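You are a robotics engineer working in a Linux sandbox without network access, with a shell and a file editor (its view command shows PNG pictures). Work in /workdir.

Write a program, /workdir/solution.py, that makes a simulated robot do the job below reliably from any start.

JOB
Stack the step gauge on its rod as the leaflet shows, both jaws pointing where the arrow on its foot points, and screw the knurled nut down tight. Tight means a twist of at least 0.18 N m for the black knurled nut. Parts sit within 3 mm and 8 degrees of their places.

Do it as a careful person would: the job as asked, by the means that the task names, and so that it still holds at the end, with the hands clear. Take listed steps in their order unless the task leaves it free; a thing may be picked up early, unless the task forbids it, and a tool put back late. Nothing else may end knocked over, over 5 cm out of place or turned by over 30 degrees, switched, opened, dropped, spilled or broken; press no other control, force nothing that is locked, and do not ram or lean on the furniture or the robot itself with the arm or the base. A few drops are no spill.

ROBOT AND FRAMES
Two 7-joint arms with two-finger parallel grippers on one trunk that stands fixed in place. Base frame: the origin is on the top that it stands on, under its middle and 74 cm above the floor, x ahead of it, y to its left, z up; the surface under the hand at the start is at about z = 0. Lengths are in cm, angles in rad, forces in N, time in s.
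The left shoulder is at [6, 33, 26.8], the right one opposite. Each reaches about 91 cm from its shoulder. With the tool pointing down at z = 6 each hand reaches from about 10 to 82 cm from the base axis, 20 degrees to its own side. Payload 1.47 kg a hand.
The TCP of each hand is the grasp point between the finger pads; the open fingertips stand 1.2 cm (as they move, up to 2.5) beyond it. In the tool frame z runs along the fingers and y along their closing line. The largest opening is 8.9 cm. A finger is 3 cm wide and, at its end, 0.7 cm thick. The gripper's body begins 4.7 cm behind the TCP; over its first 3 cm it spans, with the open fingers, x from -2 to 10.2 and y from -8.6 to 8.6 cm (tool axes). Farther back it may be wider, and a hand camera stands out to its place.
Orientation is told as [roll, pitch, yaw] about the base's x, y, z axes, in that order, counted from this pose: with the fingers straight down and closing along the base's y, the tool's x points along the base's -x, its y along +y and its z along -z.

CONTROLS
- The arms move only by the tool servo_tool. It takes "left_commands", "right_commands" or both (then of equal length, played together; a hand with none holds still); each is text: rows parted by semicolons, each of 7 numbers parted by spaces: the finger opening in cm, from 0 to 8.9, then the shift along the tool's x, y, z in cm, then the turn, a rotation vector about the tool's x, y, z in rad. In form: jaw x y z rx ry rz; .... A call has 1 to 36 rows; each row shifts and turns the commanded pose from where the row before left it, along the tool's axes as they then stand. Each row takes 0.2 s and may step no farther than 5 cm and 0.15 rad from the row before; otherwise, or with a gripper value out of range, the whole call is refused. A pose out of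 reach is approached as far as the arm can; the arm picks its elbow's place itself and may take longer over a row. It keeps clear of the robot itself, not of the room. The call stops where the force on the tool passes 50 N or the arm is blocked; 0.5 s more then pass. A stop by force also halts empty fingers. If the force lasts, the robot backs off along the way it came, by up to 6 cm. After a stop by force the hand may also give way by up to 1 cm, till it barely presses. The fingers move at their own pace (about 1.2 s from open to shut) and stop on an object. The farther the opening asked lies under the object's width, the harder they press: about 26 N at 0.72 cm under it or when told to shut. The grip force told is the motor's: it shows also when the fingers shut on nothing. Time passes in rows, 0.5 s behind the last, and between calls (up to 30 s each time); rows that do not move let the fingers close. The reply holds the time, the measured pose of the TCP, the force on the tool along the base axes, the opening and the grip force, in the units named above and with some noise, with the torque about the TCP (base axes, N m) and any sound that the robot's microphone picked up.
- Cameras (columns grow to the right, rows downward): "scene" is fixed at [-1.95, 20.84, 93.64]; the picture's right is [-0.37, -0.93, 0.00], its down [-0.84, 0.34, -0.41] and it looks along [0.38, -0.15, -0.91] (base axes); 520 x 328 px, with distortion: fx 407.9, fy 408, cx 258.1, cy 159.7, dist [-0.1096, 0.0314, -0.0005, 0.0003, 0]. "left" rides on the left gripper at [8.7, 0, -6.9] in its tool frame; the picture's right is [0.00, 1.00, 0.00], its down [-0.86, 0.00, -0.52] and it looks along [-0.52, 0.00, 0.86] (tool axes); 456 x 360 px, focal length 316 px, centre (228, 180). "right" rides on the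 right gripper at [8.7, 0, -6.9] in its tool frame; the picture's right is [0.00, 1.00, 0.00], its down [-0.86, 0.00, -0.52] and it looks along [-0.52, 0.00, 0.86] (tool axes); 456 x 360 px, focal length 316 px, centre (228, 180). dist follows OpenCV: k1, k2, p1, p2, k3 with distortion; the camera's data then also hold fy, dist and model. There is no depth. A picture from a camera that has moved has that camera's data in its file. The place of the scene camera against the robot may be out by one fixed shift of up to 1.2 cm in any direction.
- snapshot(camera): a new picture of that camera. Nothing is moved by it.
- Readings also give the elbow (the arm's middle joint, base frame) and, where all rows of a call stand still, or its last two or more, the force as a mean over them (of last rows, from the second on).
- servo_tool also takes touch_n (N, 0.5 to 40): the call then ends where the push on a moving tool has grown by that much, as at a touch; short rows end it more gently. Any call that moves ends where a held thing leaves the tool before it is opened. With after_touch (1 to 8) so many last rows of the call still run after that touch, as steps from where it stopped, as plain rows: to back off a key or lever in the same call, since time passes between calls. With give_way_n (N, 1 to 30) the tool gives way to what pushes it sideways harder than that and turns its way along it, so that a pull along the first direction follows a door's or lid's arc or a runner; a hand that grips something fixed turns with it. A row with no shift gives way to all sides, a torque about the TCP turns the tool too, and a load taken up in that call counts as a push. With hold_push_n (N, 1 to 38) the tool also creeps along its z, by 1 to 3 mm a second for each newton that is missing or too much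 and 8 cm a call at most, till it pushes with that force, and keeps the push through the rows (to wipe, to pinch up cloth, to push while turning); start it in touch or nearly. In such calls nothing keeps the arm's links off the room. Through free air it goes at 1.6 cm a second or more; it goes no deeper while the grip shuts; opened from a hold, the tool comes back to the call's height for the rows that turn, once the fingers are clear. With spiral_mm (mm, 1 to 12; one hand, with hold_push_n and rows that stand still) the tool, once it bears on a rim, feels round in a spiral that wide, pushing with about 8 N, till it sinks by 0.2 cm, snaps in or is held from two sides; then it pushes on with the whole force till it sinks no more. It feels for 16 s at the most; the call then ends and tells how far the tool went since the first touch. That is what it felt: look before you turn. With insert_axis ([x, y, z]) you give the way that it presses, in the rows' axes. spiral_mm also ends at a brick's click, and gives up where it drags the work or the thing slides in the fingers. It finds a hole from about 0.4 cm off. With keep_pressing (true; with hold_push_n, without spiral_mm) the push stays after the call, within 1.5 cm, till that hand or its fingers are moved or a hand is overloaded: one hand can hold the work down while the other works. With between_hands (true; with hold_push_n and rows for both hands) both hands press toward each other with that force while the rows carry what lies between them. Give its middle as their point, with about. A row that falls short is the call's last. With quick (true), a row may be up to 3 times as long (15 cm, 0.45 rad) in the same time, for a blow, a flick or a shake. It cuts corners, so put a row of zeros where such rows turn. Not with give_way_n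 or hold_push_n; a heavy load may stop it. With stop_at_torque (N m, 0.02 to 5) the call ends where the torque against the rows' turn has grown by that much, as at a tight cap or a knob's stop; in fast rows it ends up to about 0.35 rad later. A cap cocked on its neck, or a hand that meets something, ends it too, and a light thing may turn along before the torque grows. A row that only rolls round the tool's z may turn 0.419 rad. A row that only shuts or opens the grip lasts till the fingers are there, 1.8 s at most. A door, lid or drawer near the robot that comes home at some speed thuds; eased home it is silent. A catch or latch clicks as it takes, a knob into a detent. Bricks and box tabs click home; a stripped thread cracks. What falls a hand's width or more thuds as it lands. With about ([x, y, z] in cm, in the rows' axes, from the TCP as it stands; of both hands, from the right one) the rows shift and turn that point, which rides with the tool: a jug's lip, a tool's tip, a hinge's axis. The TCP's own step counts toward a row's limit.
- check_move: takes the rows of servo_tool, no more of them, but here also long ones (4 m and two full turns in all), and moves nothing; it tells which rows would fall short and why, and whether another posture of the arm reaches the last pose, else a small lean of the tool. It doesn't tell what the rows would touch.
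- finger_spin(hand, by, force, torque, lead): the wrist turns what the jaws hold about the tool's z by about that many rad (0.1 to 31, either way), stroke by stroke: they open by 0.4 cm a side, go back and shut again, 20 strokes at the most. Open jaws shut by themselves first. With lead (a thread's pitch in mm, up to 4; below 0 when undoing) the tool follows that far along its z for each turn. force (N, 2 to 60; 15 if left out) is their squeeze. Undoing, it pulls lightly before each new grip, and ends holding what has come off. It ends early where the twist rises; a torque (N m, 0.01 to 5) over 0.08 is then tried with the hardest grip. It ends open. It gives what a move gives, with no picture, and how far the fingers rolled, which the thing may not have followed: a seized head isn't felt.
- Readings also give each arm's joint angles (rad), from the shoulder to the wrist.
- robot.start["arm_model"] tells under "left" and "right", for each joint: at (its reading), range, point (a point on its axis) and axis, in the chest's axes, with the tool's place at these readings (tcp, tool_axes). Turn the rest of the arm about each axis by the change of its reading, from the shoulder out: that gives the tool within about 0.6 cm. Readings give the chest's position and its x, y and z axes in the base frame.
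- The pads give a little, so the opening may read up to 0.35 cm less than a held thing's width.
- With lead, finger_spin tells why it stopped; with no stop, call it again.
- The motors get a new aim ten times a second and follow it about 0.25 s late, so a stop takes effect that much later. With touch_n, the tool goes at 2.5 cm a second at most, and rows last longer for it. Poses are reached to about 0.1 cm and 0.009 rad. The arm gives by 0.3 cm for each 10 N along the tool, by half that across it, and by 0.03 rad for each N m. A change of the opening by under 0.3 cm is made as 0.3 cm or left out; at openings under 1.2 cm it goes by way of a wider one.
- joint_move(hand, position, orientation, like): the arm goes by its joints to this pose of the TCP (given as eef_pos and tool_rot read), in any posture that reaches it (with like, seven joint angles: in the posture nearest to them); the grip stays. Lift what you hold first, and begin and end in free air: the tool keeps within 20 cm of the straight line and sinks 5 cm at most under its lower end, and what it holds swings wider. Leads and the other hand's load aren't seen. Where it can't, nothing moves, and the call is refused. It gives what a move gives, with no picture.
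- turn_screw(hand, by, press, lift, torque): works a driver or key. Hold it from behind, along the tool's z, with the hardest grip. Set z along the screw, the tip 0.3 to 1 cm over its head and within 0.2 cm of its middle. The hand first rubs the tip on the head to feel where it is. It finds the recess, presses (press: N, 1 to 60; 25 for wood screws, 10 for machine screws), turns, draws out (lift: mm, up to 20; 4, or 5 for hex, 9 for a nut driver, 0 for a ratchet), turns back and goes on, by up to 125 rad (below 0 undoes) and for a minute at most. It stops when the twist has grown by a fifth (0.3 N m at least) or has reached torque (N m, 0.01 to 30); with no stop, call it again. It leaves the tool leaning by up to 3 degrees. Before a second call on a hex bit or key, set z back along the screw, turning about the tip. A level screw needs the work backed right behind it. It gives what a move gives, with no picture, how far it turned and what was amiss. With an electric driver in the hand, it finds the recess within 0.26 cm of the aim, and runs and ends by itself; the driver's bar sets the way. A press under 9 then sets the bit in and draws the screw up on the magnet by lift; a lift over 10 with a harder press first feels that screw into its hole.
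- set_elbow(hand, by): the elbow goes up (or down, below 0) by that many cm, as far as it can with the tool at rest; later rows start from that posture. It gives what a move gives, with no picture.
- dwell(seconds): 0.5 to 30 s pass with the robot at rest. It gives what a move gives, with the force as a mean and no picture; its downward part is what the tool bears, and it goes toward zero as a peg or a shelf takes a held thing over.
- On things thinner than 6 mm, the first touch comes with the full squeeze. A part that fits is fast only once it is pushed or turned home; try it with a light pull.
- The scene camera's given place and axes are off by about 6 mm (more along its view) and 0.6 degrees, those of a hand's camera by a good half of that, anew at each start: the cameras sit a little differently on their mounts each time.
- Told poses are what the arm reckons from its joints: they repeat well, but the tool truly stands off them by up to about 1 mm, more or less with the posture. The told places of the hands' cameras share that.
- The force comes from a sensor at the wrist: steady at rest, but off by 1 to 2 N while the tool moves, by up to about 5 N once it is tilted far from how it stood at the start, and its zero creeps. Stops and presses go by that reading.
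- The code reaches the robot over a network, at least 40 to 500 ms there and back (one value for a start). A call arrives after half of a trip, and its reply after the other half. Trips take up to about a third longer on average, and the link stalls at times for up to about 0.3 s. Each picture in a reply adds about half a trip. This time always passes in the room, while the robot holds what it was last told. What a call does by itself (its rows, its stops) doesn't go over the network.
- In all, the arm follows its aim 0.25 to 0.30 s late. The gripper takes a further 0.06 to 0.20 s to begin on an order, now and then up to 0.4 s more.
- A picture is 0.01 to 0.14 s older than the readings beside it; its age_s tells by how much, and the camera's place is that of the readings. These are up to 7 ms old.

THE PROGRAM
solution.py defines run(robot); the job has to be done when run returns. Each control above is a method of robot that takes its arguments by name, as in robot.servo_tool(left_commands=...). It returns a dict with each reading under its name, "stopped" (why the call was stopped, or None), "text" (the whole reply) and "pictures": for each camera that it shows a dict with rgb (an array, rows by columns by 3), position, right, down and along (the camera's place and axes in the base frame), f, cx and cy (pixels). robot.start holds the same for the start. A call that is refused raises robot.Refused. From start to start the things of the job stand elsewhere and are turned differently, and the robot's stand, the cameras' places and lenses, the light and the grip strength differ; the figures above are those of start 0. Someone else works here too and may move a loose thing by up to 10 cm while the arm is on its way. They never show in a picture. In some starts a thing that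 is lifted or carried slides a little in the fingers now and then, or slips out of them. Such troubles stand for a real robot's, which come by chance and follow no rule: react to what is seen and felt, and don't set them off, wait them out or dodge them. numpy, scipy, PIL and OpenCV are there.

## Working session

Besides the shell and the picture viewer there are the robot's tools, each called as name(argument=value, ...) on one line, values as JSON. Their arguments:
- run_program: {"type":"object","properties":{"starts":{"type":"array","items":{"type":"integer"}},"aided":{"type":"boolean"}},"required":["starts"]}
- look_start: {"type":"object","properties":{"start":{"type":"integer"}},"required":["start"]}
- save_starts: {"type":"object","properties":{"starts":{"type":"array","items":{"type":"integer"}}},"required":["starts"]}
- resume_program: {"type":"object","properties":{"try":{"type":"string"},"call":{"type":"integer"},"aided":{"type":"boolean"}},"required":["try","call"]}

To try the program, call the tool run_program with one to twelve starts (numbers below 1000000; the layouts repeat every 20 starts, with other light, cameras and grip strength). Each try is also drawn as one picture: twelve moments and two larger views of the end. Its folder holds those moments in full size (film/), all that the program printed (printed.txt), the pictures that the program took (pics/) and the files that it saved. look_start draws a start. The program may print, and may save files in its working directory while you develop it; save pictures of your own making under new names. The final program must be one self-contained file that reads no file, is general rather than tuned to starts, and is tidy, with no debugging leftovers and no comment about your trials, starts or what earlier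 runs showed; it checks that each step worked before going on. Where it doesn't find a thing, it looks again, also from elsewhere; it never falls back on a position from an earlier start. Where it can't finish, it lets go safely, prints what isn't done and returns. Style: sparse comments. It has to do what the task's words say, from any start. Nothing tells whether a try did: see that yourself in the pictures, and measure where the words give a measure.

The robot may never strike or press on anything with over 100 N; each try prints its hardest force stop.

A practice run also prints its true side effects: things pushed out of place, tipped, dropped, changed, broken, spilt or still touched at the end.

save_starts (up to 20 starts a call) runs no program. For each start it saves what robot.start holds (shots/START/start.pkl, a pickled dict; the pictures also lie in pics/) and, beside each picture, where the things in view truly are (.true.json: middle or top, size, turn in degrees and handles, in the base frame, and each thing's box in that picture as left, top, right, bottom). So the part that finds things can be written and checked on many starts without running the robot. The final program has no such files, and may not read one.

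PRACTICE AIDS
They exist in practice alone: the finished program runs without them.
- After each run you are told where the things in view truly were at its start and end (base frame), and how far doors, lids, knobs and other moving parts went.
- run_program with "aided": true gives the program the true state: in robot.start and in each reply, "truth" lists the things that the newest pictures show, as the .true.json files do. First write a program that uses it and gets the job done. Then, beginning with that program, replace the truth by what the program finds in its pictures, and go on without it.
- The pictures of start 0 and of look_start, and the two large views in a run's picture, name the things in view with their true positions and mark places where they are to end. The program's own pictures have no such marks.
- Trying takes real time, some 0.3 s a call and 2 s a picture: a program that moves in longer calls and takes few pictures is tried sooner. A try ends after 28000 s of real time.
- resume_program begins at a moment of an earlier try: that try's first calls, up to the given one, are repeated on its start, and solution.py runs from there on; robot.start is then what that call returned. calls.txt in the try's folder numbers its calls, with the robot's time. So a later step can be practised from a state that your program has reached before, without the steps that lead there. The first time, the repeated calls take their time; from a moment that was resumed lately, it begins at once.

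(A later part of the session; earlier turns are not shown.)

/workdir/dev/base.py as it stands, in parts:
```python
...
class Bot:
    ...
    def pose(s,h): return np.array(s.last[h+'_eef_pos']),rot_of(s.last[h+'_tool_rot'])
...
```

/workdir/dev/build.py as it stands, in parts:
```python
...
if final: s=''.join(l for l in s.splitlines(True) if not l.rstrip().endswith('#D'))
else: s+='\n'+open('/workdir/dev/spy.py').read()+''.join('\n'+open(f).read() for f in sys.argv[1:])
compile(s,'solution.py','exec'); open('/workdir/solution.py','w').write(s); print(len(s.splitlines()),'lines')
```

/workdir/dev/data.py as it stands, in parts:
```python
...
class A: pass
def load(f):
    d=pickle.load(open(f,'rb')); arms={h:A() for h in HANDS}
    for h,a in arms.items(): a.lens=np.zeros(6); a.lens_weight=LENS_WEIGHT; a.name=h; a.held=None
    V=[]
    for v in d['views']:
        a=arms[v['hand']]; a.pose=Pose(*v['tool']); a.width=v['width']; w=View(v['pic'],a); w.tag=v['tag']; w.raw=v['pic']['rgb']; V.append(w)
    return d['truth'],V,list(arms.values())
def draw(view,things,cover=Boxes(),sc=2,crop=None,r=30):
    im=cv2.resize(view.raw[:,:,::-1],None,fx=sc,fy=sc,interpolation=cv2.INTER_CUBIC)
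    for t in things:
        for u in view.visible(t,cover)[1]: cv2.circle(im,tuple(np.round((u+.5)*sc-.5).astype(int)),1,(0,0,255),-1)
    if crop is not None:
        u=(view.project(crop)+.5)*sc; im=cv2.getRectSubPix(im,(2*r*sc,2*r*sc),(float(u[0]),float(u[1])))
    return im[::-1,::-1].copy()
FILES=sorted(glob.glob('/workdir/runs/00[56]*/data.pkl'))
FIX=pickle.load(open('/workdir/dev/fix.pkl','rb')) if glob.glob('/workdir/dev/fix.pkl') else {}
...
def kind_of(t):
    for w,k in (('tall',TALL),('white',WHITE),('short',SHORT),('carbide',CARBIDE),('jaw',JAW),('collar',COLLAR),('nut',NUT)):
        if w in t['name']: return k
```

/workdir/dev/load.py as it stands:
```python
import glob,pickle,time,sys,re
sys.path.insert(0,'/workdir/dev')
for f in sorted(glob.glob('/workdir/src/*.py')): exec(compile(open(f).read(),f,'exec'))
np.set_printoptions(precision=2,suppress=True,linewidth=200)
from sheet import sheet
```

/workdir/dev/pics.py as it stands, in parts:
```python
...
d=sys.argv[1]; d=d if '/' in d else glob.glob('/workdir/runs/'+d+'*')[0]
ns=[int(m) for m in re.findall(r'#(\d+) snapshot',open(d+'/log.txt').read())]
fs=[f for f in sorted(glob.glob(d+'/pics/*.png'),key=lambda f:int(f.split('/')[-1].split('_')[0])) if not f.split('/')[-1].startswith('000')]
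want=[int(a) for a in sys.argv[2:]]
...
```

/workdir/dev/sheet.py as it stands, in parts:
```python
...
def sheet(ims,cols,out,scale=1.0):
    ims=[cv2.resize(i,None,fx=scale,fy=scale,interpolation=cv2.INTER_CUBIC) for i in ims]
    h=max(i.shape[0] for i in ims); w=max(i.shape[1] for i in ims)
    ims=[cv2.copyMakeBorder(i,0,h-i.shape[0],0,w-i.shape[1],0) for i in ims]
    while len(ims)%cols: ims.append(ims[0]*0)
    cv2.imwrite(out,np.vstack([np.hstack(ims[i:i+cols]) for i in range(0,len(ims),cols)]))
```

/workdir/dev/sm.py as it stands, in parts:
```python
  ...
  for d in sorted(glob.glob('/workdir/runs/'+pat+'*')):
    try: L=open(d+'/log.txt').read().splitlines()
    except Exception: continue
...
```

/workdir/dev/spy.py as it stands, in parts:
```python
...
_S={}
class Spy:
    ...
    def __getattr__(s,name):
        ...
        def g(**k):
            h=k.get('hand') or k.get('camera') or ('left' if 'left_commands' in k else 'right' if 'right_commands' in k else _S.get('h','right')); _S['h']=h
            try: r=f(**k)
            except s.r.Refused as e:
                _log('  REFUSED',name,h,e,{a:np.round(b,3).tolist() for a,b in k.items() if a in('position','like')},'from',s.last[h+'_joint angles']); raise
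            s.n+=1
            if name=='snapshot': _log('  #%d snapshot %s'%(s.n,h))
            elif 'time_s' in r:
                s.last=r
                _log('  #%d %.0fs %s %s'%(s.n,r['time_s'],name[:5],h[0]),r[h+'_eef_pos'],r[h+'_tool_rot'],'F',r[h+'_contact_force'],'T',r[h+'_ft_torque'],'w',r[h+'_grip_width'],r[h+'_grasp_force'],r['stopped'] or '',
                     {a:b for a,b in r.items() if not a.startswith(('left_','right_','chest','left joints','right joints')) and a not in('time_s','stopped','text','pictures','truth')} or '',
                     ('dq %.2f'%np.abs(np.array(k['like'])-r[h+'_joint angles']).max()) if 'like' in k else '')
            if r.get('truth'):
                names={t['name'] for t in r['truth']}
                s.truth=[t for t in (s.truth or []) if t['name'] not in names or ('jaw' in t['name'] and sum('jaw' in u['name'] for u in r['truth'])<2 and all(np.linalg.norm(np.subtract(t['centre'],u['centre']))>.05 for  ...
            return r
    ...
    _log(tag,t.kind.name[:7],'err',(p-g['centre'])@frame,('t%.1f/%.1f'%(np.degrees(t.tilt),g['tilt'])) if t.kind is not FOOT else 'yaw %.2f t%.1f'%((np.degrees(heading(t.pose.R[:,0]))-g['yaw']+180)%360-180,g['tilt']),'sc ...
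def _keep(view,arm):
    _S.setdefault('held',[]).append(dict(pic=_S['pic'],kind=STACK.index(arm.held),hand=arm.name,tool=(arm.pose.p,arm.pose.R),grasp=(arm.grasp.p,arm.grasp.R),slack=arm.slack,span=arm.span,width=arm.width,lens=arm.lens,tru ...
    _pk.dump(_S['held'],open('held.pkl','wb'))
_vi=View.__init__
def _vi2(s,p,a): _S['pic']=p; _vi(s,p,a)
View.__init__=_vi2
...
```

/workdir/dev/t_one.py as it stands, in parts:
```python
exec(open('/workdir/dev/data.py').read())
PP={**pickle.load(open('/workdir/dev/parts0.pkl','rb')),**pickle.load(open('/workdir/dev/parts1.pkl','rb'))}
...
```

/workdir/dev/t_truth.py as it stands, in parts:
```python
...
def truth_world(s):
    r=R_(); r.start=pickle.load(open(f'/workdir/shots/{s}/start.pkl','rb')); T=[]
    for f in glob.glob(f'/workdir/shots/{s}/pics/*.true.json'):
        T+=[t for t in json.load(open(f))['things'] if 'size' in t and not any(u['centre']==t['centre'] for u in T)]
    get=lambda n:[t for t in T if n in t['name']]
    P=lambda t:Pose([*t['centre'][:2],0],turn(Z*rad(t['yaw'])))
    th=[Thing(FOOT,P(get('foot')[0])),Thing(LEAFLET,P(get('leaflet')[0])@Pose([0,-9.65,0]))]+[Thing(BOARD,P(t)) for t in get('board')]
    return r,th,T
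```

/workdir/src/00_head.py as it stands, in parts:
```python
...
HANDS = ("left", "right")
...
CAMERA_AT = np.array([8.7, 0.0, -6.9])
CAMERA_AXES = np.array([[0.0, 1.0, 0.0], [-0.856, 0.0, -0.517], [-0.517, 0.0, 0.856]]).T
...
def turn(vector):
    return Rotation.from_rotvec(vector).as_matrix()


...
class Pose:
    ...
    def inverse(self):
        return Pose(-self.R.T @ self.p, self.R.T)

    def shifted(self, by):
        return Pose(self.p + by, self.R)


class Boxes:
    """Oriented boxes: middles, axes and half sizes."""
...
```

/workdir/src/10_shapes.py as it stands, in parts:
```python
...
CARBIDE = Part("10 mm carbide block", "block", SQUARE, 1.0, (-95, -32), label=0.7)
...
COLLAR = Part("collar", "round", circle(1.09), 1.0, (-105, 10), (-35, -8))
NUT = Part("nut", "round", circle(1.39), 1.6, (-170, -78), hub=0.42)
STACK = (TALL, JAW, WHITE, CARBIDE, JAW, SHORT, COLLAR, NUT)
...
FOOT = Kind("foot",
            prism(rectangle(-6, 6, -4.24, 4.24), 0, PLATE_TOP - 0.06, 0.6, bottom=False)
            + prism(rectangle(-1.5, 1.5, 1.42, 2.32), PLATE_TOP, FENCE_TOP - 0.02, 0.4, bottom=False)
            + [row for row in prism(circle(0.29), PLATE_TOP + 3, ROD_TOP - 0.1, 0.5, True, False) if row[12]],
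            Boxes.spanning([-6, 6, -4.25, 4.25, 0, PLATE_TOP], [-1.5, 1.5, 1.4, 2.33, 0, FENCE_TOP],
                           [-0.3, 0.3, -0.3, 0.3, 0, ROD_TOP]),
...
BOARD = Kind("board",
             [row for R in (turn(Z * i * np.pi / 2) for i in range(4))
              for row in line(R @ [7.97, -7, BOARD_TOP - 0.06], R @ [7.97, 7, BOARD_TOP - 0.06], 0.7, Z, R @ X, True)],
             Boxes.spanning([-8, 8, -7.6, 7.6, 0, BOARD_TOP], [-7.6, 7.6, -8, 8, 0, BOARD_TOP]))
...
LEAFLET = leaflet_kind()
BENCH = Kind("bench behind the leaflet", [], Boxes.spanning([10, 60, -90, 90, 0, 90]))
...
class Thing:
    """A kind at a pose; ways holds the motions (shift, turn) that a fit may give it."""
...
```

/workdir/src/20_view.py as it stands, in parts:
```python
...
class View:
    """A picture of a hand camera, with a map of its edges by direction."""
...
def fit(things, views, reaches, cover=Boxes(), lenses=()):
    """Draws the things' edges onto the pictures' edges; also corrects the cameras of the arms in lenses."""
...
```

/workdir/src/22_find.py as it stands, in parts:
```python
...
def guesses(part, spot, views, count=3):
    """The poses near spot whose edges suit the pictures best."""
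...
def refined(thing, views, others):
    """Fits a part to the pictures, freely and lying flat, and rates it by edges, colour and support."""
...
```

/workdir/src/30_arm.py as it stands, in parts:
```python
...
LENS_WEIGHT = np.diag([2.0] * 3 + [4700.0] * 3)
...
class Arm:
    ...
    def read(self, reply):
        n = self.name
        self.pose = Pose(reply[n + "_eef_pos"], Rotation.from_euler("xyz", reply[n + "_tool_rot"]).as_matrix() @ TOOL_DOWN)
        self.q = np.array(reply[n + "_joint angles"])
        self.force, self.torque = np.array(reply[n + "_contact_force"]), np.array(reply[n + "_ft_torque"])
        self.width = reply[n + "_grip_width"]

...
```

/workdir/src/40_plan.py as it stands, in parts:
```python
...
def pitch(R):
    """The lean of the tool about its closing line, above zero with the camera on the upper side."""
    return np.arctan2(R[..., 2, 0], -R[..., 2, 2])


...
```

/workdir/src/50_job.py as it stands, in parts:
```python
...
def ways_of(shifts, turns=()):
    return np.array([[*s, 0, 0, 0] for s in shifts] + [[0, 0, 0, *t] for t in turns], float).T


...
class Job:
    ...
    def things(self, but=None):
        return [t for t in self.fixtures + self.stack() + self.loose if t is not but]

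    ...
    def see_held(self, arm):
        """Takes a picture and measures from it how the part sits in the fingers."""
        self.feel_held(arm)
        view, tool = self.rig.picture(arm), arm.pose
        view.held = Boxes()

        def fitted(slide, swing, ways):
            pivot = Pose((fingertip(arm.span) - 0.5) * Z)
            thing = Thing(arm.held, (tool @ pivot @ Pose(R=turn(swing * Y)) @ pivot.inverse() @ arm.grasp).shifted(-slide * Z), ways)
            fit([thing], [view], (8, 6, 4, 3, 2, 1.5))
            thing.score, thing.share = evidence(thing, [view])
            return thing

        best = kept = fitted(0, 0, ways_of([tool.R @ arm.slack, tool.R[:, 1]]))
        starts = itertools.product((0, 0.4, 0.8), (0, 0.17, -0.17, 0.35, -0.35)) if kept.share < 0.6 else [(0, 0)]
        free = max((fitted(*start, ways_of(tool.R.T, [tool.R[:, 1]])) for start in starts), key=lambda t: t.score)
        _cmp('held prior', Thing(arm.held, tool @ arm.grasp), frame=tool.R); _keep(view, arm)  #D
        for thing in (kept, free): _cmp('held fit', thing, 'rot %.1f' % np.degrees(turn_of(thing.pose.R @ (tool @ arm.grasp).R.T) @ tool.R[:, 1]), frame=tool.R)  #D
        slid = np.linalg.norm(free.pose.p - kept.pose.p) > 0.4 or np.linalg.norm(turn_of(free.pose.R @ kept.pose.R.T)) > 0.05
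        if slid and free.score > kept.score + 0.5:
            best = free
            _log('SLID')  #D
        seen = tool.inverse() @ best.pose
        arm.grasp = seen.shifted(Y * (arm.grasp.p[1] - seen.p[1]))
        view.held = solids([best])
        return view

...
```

View /workdir/v/a.png

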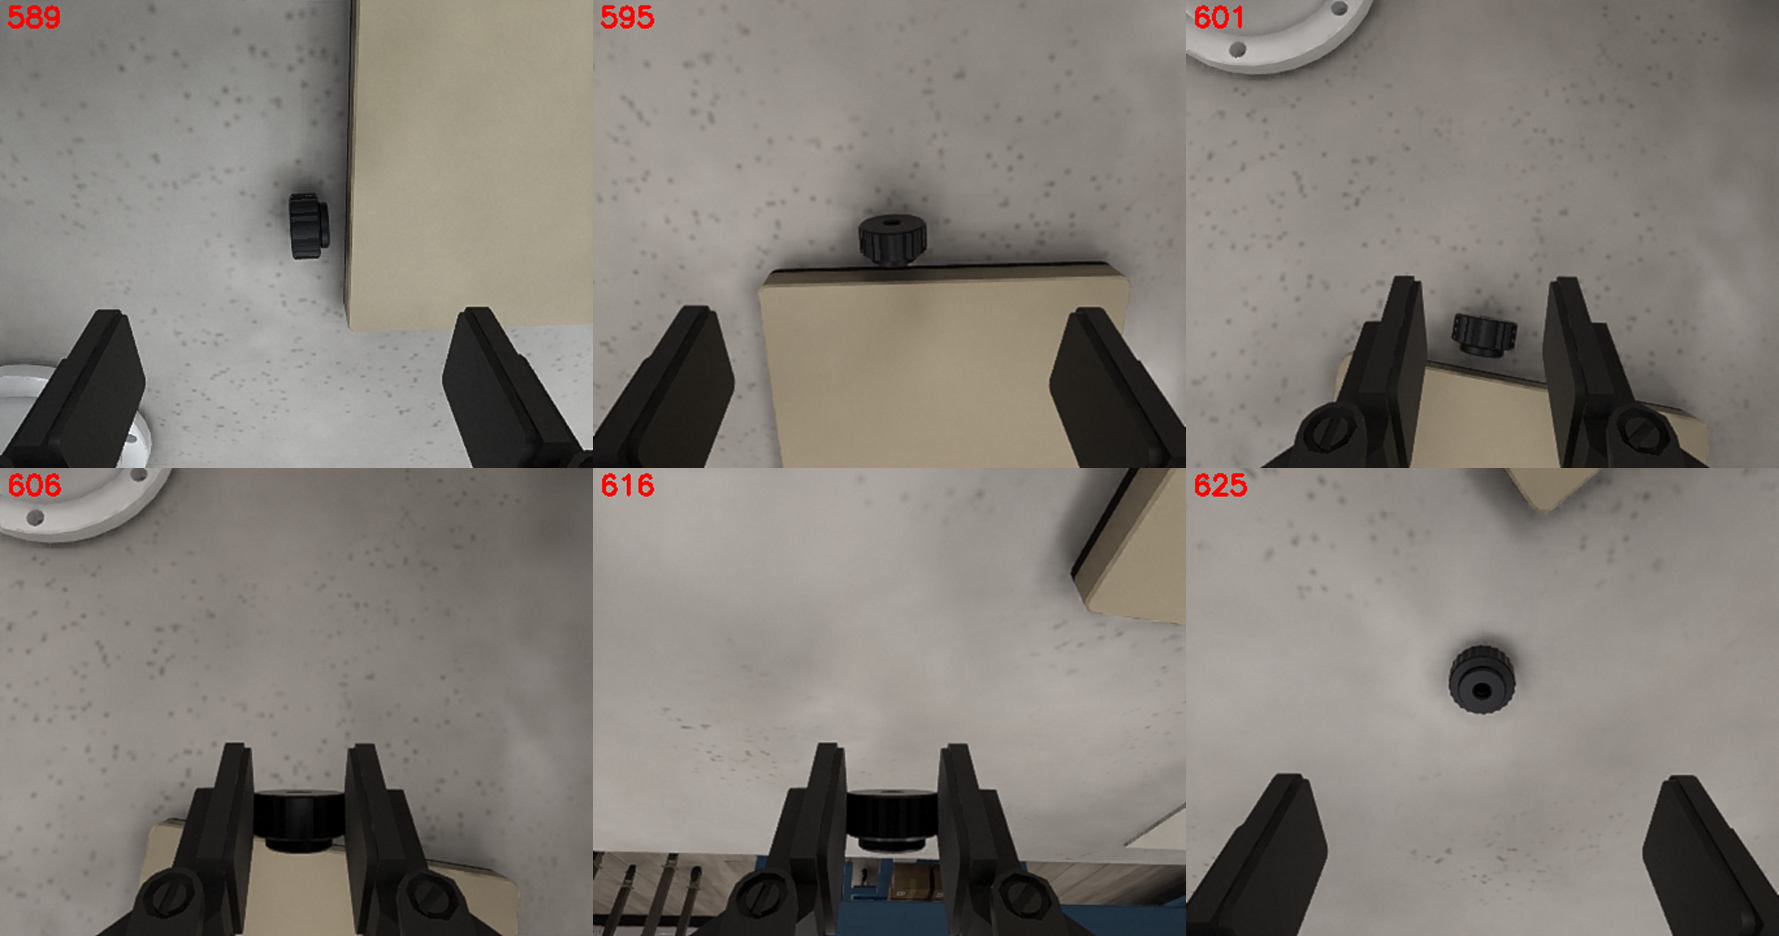

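```bash
cd /workdir; export OMP_NUM_THREADS=1 OPENBLAS_NUM_THREADS=1; ls runs/013_start117/pics | tail -3; cat runs/013_start117/pics/$(ls runs/013_start117/pics | grep json | tail -1) | head -c 600; cat > dev/rp.py <<'E'
exec(open('/workdir/dev/data.py').read())
import json,os
KN={k.name:k for k in (FOOT,BOARD,LEAFLET,BENCH,*STACK)}
class Run:
    def __init__(s,name):
        s.d=glob.glob('/workdir/runs/'+name+'*')[0]; s.log=open(s.d+'/log.txt').read()
        s.ns=[int(m) for m in re.findall(r'#(\d+) snapshot',s.log)]
        s.fs=[f for f in sorted(glob.glob(s.d+'/pics/*.png'),key=lambda f:int(f.split('/')[-1].split('_')[0])) if not f.split('/')[-1].startswith('000')]
        w=pickle.load(open(s.d+'/world.pkl','rb')) if os.path.exists(s.d+'/world.pkl') else dict(things=[],start=None)
        s.start=w['start']; s.things=[Thing(KN[n],Pose(p,R)) for n,p,R in w['things']]; s.meta={}
        if os.path.exists(s.d+'/views.pkl'):
            f=open(s.d+'/views.pkl','rb')
            try:
                while 1: m=pickle.load(f); s.meta[m['n']]=m
            except EOFError: pass
        s.arms={h:A() for h in HANDS}
        for h,a in s.arms.items(): a.name=h; a.lens=np.zeros(6); a.lens_weight=LENS_WEIGHT
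    def world(s,n): return [Thing(KN[k],Pose(p,R)) for k,p,R in s.meta[n]['things']]
    def view(s,n):
        f=s.fs[s.ns.index(n)]; j=json.load(open(f[:-3]+'json')); j['rgb']=cv2.imread(f)[...,::-1].copy()
        a=s.arms['left' if 'left' in f.split('/')[-1] else 'right']; m=s.meta.get(n)
        if m:
            a.pose=Pose(*m['tool']); a.width=m['width']; a.lens=m['lens']; a.held=m['held'] and KN[m['held']]; a.span=m['span']; a.grasp=m['grasp'] and Pose(*m['grasp'])
        else:
            a.pose=Pose(j['position'],np.array([j[k] for k in ('right','down','along')]).T)@Pose(CAMERA_AT,CAMERA_AXES).inverse(); a.width=8.87; a.held=None
        v=View(j,a); v.raw=j['rgb']; v.n=n
        v.truth=json.load(open(f[:-3]+'true.json'))['things'] if os.path.exists(f[:-3]+'true.json') else m and m['truth']
        return v
E
python3 - <<'E'
s=open('/workdir/dev/spy.py').read()
s=s.replace("def _vi2(s,p,a): _S['pic']=p; _vi(s,p,a)","""_vf=open('views.pkl','wb')
def _vi2(s,p,a):
    _vi(s,p,a); j=_S['job']
    _pk.dump(dict(n=_S['spy'].n,tool=(a.pose.p,a.pose.R),q=[b.q for b in j.rig.arms],width=a.width,lens=a.lens,held=a.held and a.held.name,span=a.span,grasp=a.grasp and (a.grasp.p,a.grasp.R),done=j.done,truth=_S['spy'].truth,things=[(t.kind.name,t.pose.p,t.pose.R) for t in j.things()]),_vf); _vf.flush()
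_ji=Job.__init__
def _ji2(s,r): _S['job']=s; _ji(s,r)
Job.__init__=_ji2""")
a=s.index("def _keep"); b=s.index("_vi=View")
s=s[:a]+s[b:]
open('/workdir/dev/spy.py','w').write(s)
s=open('/workdir/src/50_job.py').read().replace("; _keep(view, arm)  #D","  #D"); open('/workdir/src/50_job.py','w').write(s)
E
cat > v/t.py <<'E'
exec(open('/workdir/dev/rp.py').read())
r=Run('013_start117'); V=[r.view(n) for n in (589,595)]; oth=[t for t in r.things if not isinstance(t.kind,Part)]
for g in guesses(NUT,np.array([24.2,-19.4,1.8]),V,8):
    f=refined(g,V,oth); print(g.pose.p,g.pose.R[:,2],'->',f.pose.p,f.pose.R[:,2],'%.1f %.2f'%(f.score,f.share))
for sgn in (1,-1):
    t=Thing(NUT,Pose([24.4,-19.5,1.39],turn(Y*sgn*np.pi/2))); f=refined(t,V,oth); print(f.pose.p,f.pose.R[:,2],'%.1f %.2f'%(f.score,f.share))
E
python3 v/t.py
```

```text
848_right.png
851_right.json
851_right.png
{"position": [36.62, -35.05, 16.97], "right": [-0.2607, 0.9654, 0.0002], "down": [0.8285, 0.2235, 0.5136], "along": [0.4958, 0.1341, -0.8581], "f": 316.0, "cx": 228.0, "cy": 180.0, "age_s": 0.118}[ 24.2 -19.4   1. ] [ 0.14  0.14 -0.98] -> [ 24.15 -19.39   0.96] [ 0.    0.12 -0.99] 1.9 0.42
[ 24.2 -19.    1. ] [ 0.21 -0.32 -0.92] -> [ 24.28 -19.02   1.05] [ 0.33 -0.32 -0.89] -0.9 0.34
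[ 24.2 -19.4   1.4] [-0.98  0.2   0.  ] -> [ 24.18 -19.35   1.41] [-0.99  0.08  0.08] 5.9 0.74
[ 24.2 -19.8   1. ] [ 0.98 -0.2   0.  ] -> [ 24.18 -19.8    1.39] [ 1.   -0.08  0.  ] 1.8 0.42
[ 24.6 -19.4   1. ] [-0.69  0.14  0.71] -> [ 24.56 -19.32   1.23] [-0.67  0.12  0.73] 0.9 0.41
[ 24.2 -19.4   1.4] [ 0.    0.56 -0.83] -> [ 24.18 -19.44   1.4 ] [-0.06  0.51 -0.86] 1.6 0.41
[ 24.6 -19.    1.4] [0.   0.98 0.2 ] -> [ 24.61 -18.94   1.44] [0.01 0.97 0.25] 1.3 0.41
[ 23.8 -19.    1.4] [ 0.   -0.71 -0.71] -> [ 23.89 -19.05   1.53] [ 0.03 -0.67 -0.74] 2.3 0.44
[ 24.28 -19.35   1.39] [ 1. -0.  0.] 2.1 0.43
[ 24.27 -19.44   1.38] [-1.    0.06 -0.  ] 4.4 0.62
```

```bash
cd /workdir; export OMP_NUM_THREADS=1 OPENBLAS_NUM_THREADS=1; cat > v/t.py <<'E'
exec(open('/workdir/dev/data.py').read())
import collections
errs=collections.defaultdict(list)
for f in sorted(glob.glob('runs/01[13]*/held.pkl')):
    prev=None
    for h in pickle.load(open(f,'rb')):
        k=STACK[h['kind']]; tool=Pose(*h['tool']); g=Pose(*h['grasp']); m=(tool@g)(k.middle)
        t=min([t for t in h['truth'] if kind_of(t) is k],key=lambda t:np.linalg.norm(m-t['centre'])); p=tool.inverse()(t['centre'])
        e=g(k.middle)-p
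        if prev and prev[0] is k and h['n']-prev[2]<12 and np.linalg.norm(p-prev[1])>.2: print(f[5:17],h['n'],k.name[:6],'moved',p-prev[1],'tilt',t['tilt'],'lean %.0f'%np.degrees(pitch(tool.R)))
        elif not(prev and prev[0] is k and h['n']-prev[2]<12) and np.linalg.norm(e)>.25: print(f[5:17],h['n'],k.name[:6],'first err',e,t['tilt'],'%.0f'%np.degrees(Thing(k,tool@g).tilt))
        prev=(k,p,h['n'])
E
python3 v/t.py; grep -h -B3 -A1 "left the tool" runs/013*/log.txt | cut -c1-200 | head; grep -B4 "jaw is not in the" runs/013_start100/log.txt | cut -c1-170
```

```text
011_start105 152 jaw first err [ 0.03 -0.02  0.25] 1 1
011_start113 57 30 mm  first err [-0.14  0.01  0.26] 0 1
011_start119 204 jaw first err [-0.14  0.    0.28] 0 0
011_start119 244 jaw first err [-0.13  0.09  0.21] 0 1
011_start119 263 jaw first err [-0.14  0.04  0.26] 0 1
011_start119 282 jaw first err [-0.13  0.08  0.28] 0 1
  #108 207s servo r [26.62, -8.75, 10.48] [0.002, -0.002, 1.637] F [0.0, 0.3, -0.2] T [-0.04, 0.01, -0.01] w 3.25 0.1   
  #109 210s servo r [26.59, -8.73, 4.46] [0.002, 0.0, 1.637] F [-0.1, -0.1, 0.0] T [0.02, -0.02, 0.0] w 3.25 0.0   
  #110 212s servo r [26.61, -8.72, 4.5] [0.002, -0.002, 1.639] F [-0.4, -0.3, 0.3] T [0.0, 0.0, -0.01] w 2.39 27.7   
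  #111 214s servo r [26.58, -8.71, 10.03] [-0.003, -0.005, 1.639] F [-0.2, 0.0, 0.1] T [-0.01, -0.03, -0.01] w 1.61 0.0 stopped in row 6 (right hand): the held thing left the tool; the commanded pose 
TROUBLE the jaw is not in the fingers
  #108 207s servo r [26.62, -8.75, 10.48] [0.002, -0.002, 1.637] F [0.0, 0.3, -0.2] T [-0.04, 0.01, -0.01] w 3.25 0.1   
  #109 210s servo r [26.59, -8.73, 4.46] [0.002, 0.0, 1.637] F [-0.1, -0.1, 0.0] T [0.02, -0.02, 0.0] w 3.25 0.0   
  #110 212s servo r [26.61, -8.72, 4.5] [0.002, -0.002, 1.639] F [-0.4, -0.3, 0.3] T [0.0, 0.0, -0.01] w 2.39 27.7   
  #111 214s servo r [26.58, -8.71, 10.03] [-0.003, -0.005, 1.639] F [-0.2, 0.0, 0.1] T [-0.01, -0.03, -0.01] w 1.61 0.0 stopped in row 6 (right hand): the held thing left
TROUBLE the jaw is not in the fingers
```

```bash
cd /workdir; export OMP_NUM_THREADS=1 OPENBLAS_NUM_THREADS=1; cat > dev/held.py <<'E'
exec(open('/workdir/dev/data.py').read())
def helds(pat):
    for f in sorted(glob.glob('/workdir/runs/'+pat+'/held.pkl')):
        for h in pickle.load(open(f,'rb')):
            a=A(); k=a.held=STACK[h['kind']]; a.pose=Pose(*h['tool']); a.grasp=Pose(*h['grasp']); a.span=h['span']; a.width=h['width']; a.lens=h['lens']; a.slack=h['slack']
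            m=(a.pose@a.grasp)(k.middle); t=min([t for t in h['truth'] if kind_of(t) is k],key=lambda t:np.linalg.norm(m-t['centre']))
            yield f[14:26],h,a,k,t
def hview(h,a):
    v=View(h['pic'],a); v.raw=h['pic']['rgb']; v.held=Boxes(); return v
E
cat > v/t.py <<'E'
exec(open('/workdir/dev/held.py').read())
ims=[]; cnt={}
for name,h,a,k,t in helds('013_start1[01][039]'):
    if k not in (NUT,COLLAR,CARBIDE): continue
    cnt[name,k]=cnt.get((name,k),0)+1
    if cnt[name,k]!=2 and not(cnt[name,k]==1 and name[-1]=='0'): continue
    v=hview(h,a); P=a.pose@a.grasp; th=Thing(k,P.shifted(t['centre']-P(k.middle)),ways_of([a.pose.R[:,0],a.pose.R[:,1]])); fit([th],[v],(3,2))
    ims.append(draw(v,[th],sc=4,crop=th.pose.p,r=52))
sheet(ims,4,'v/a.png')
E
python3 v/t.py
```

```text
(no output)
```

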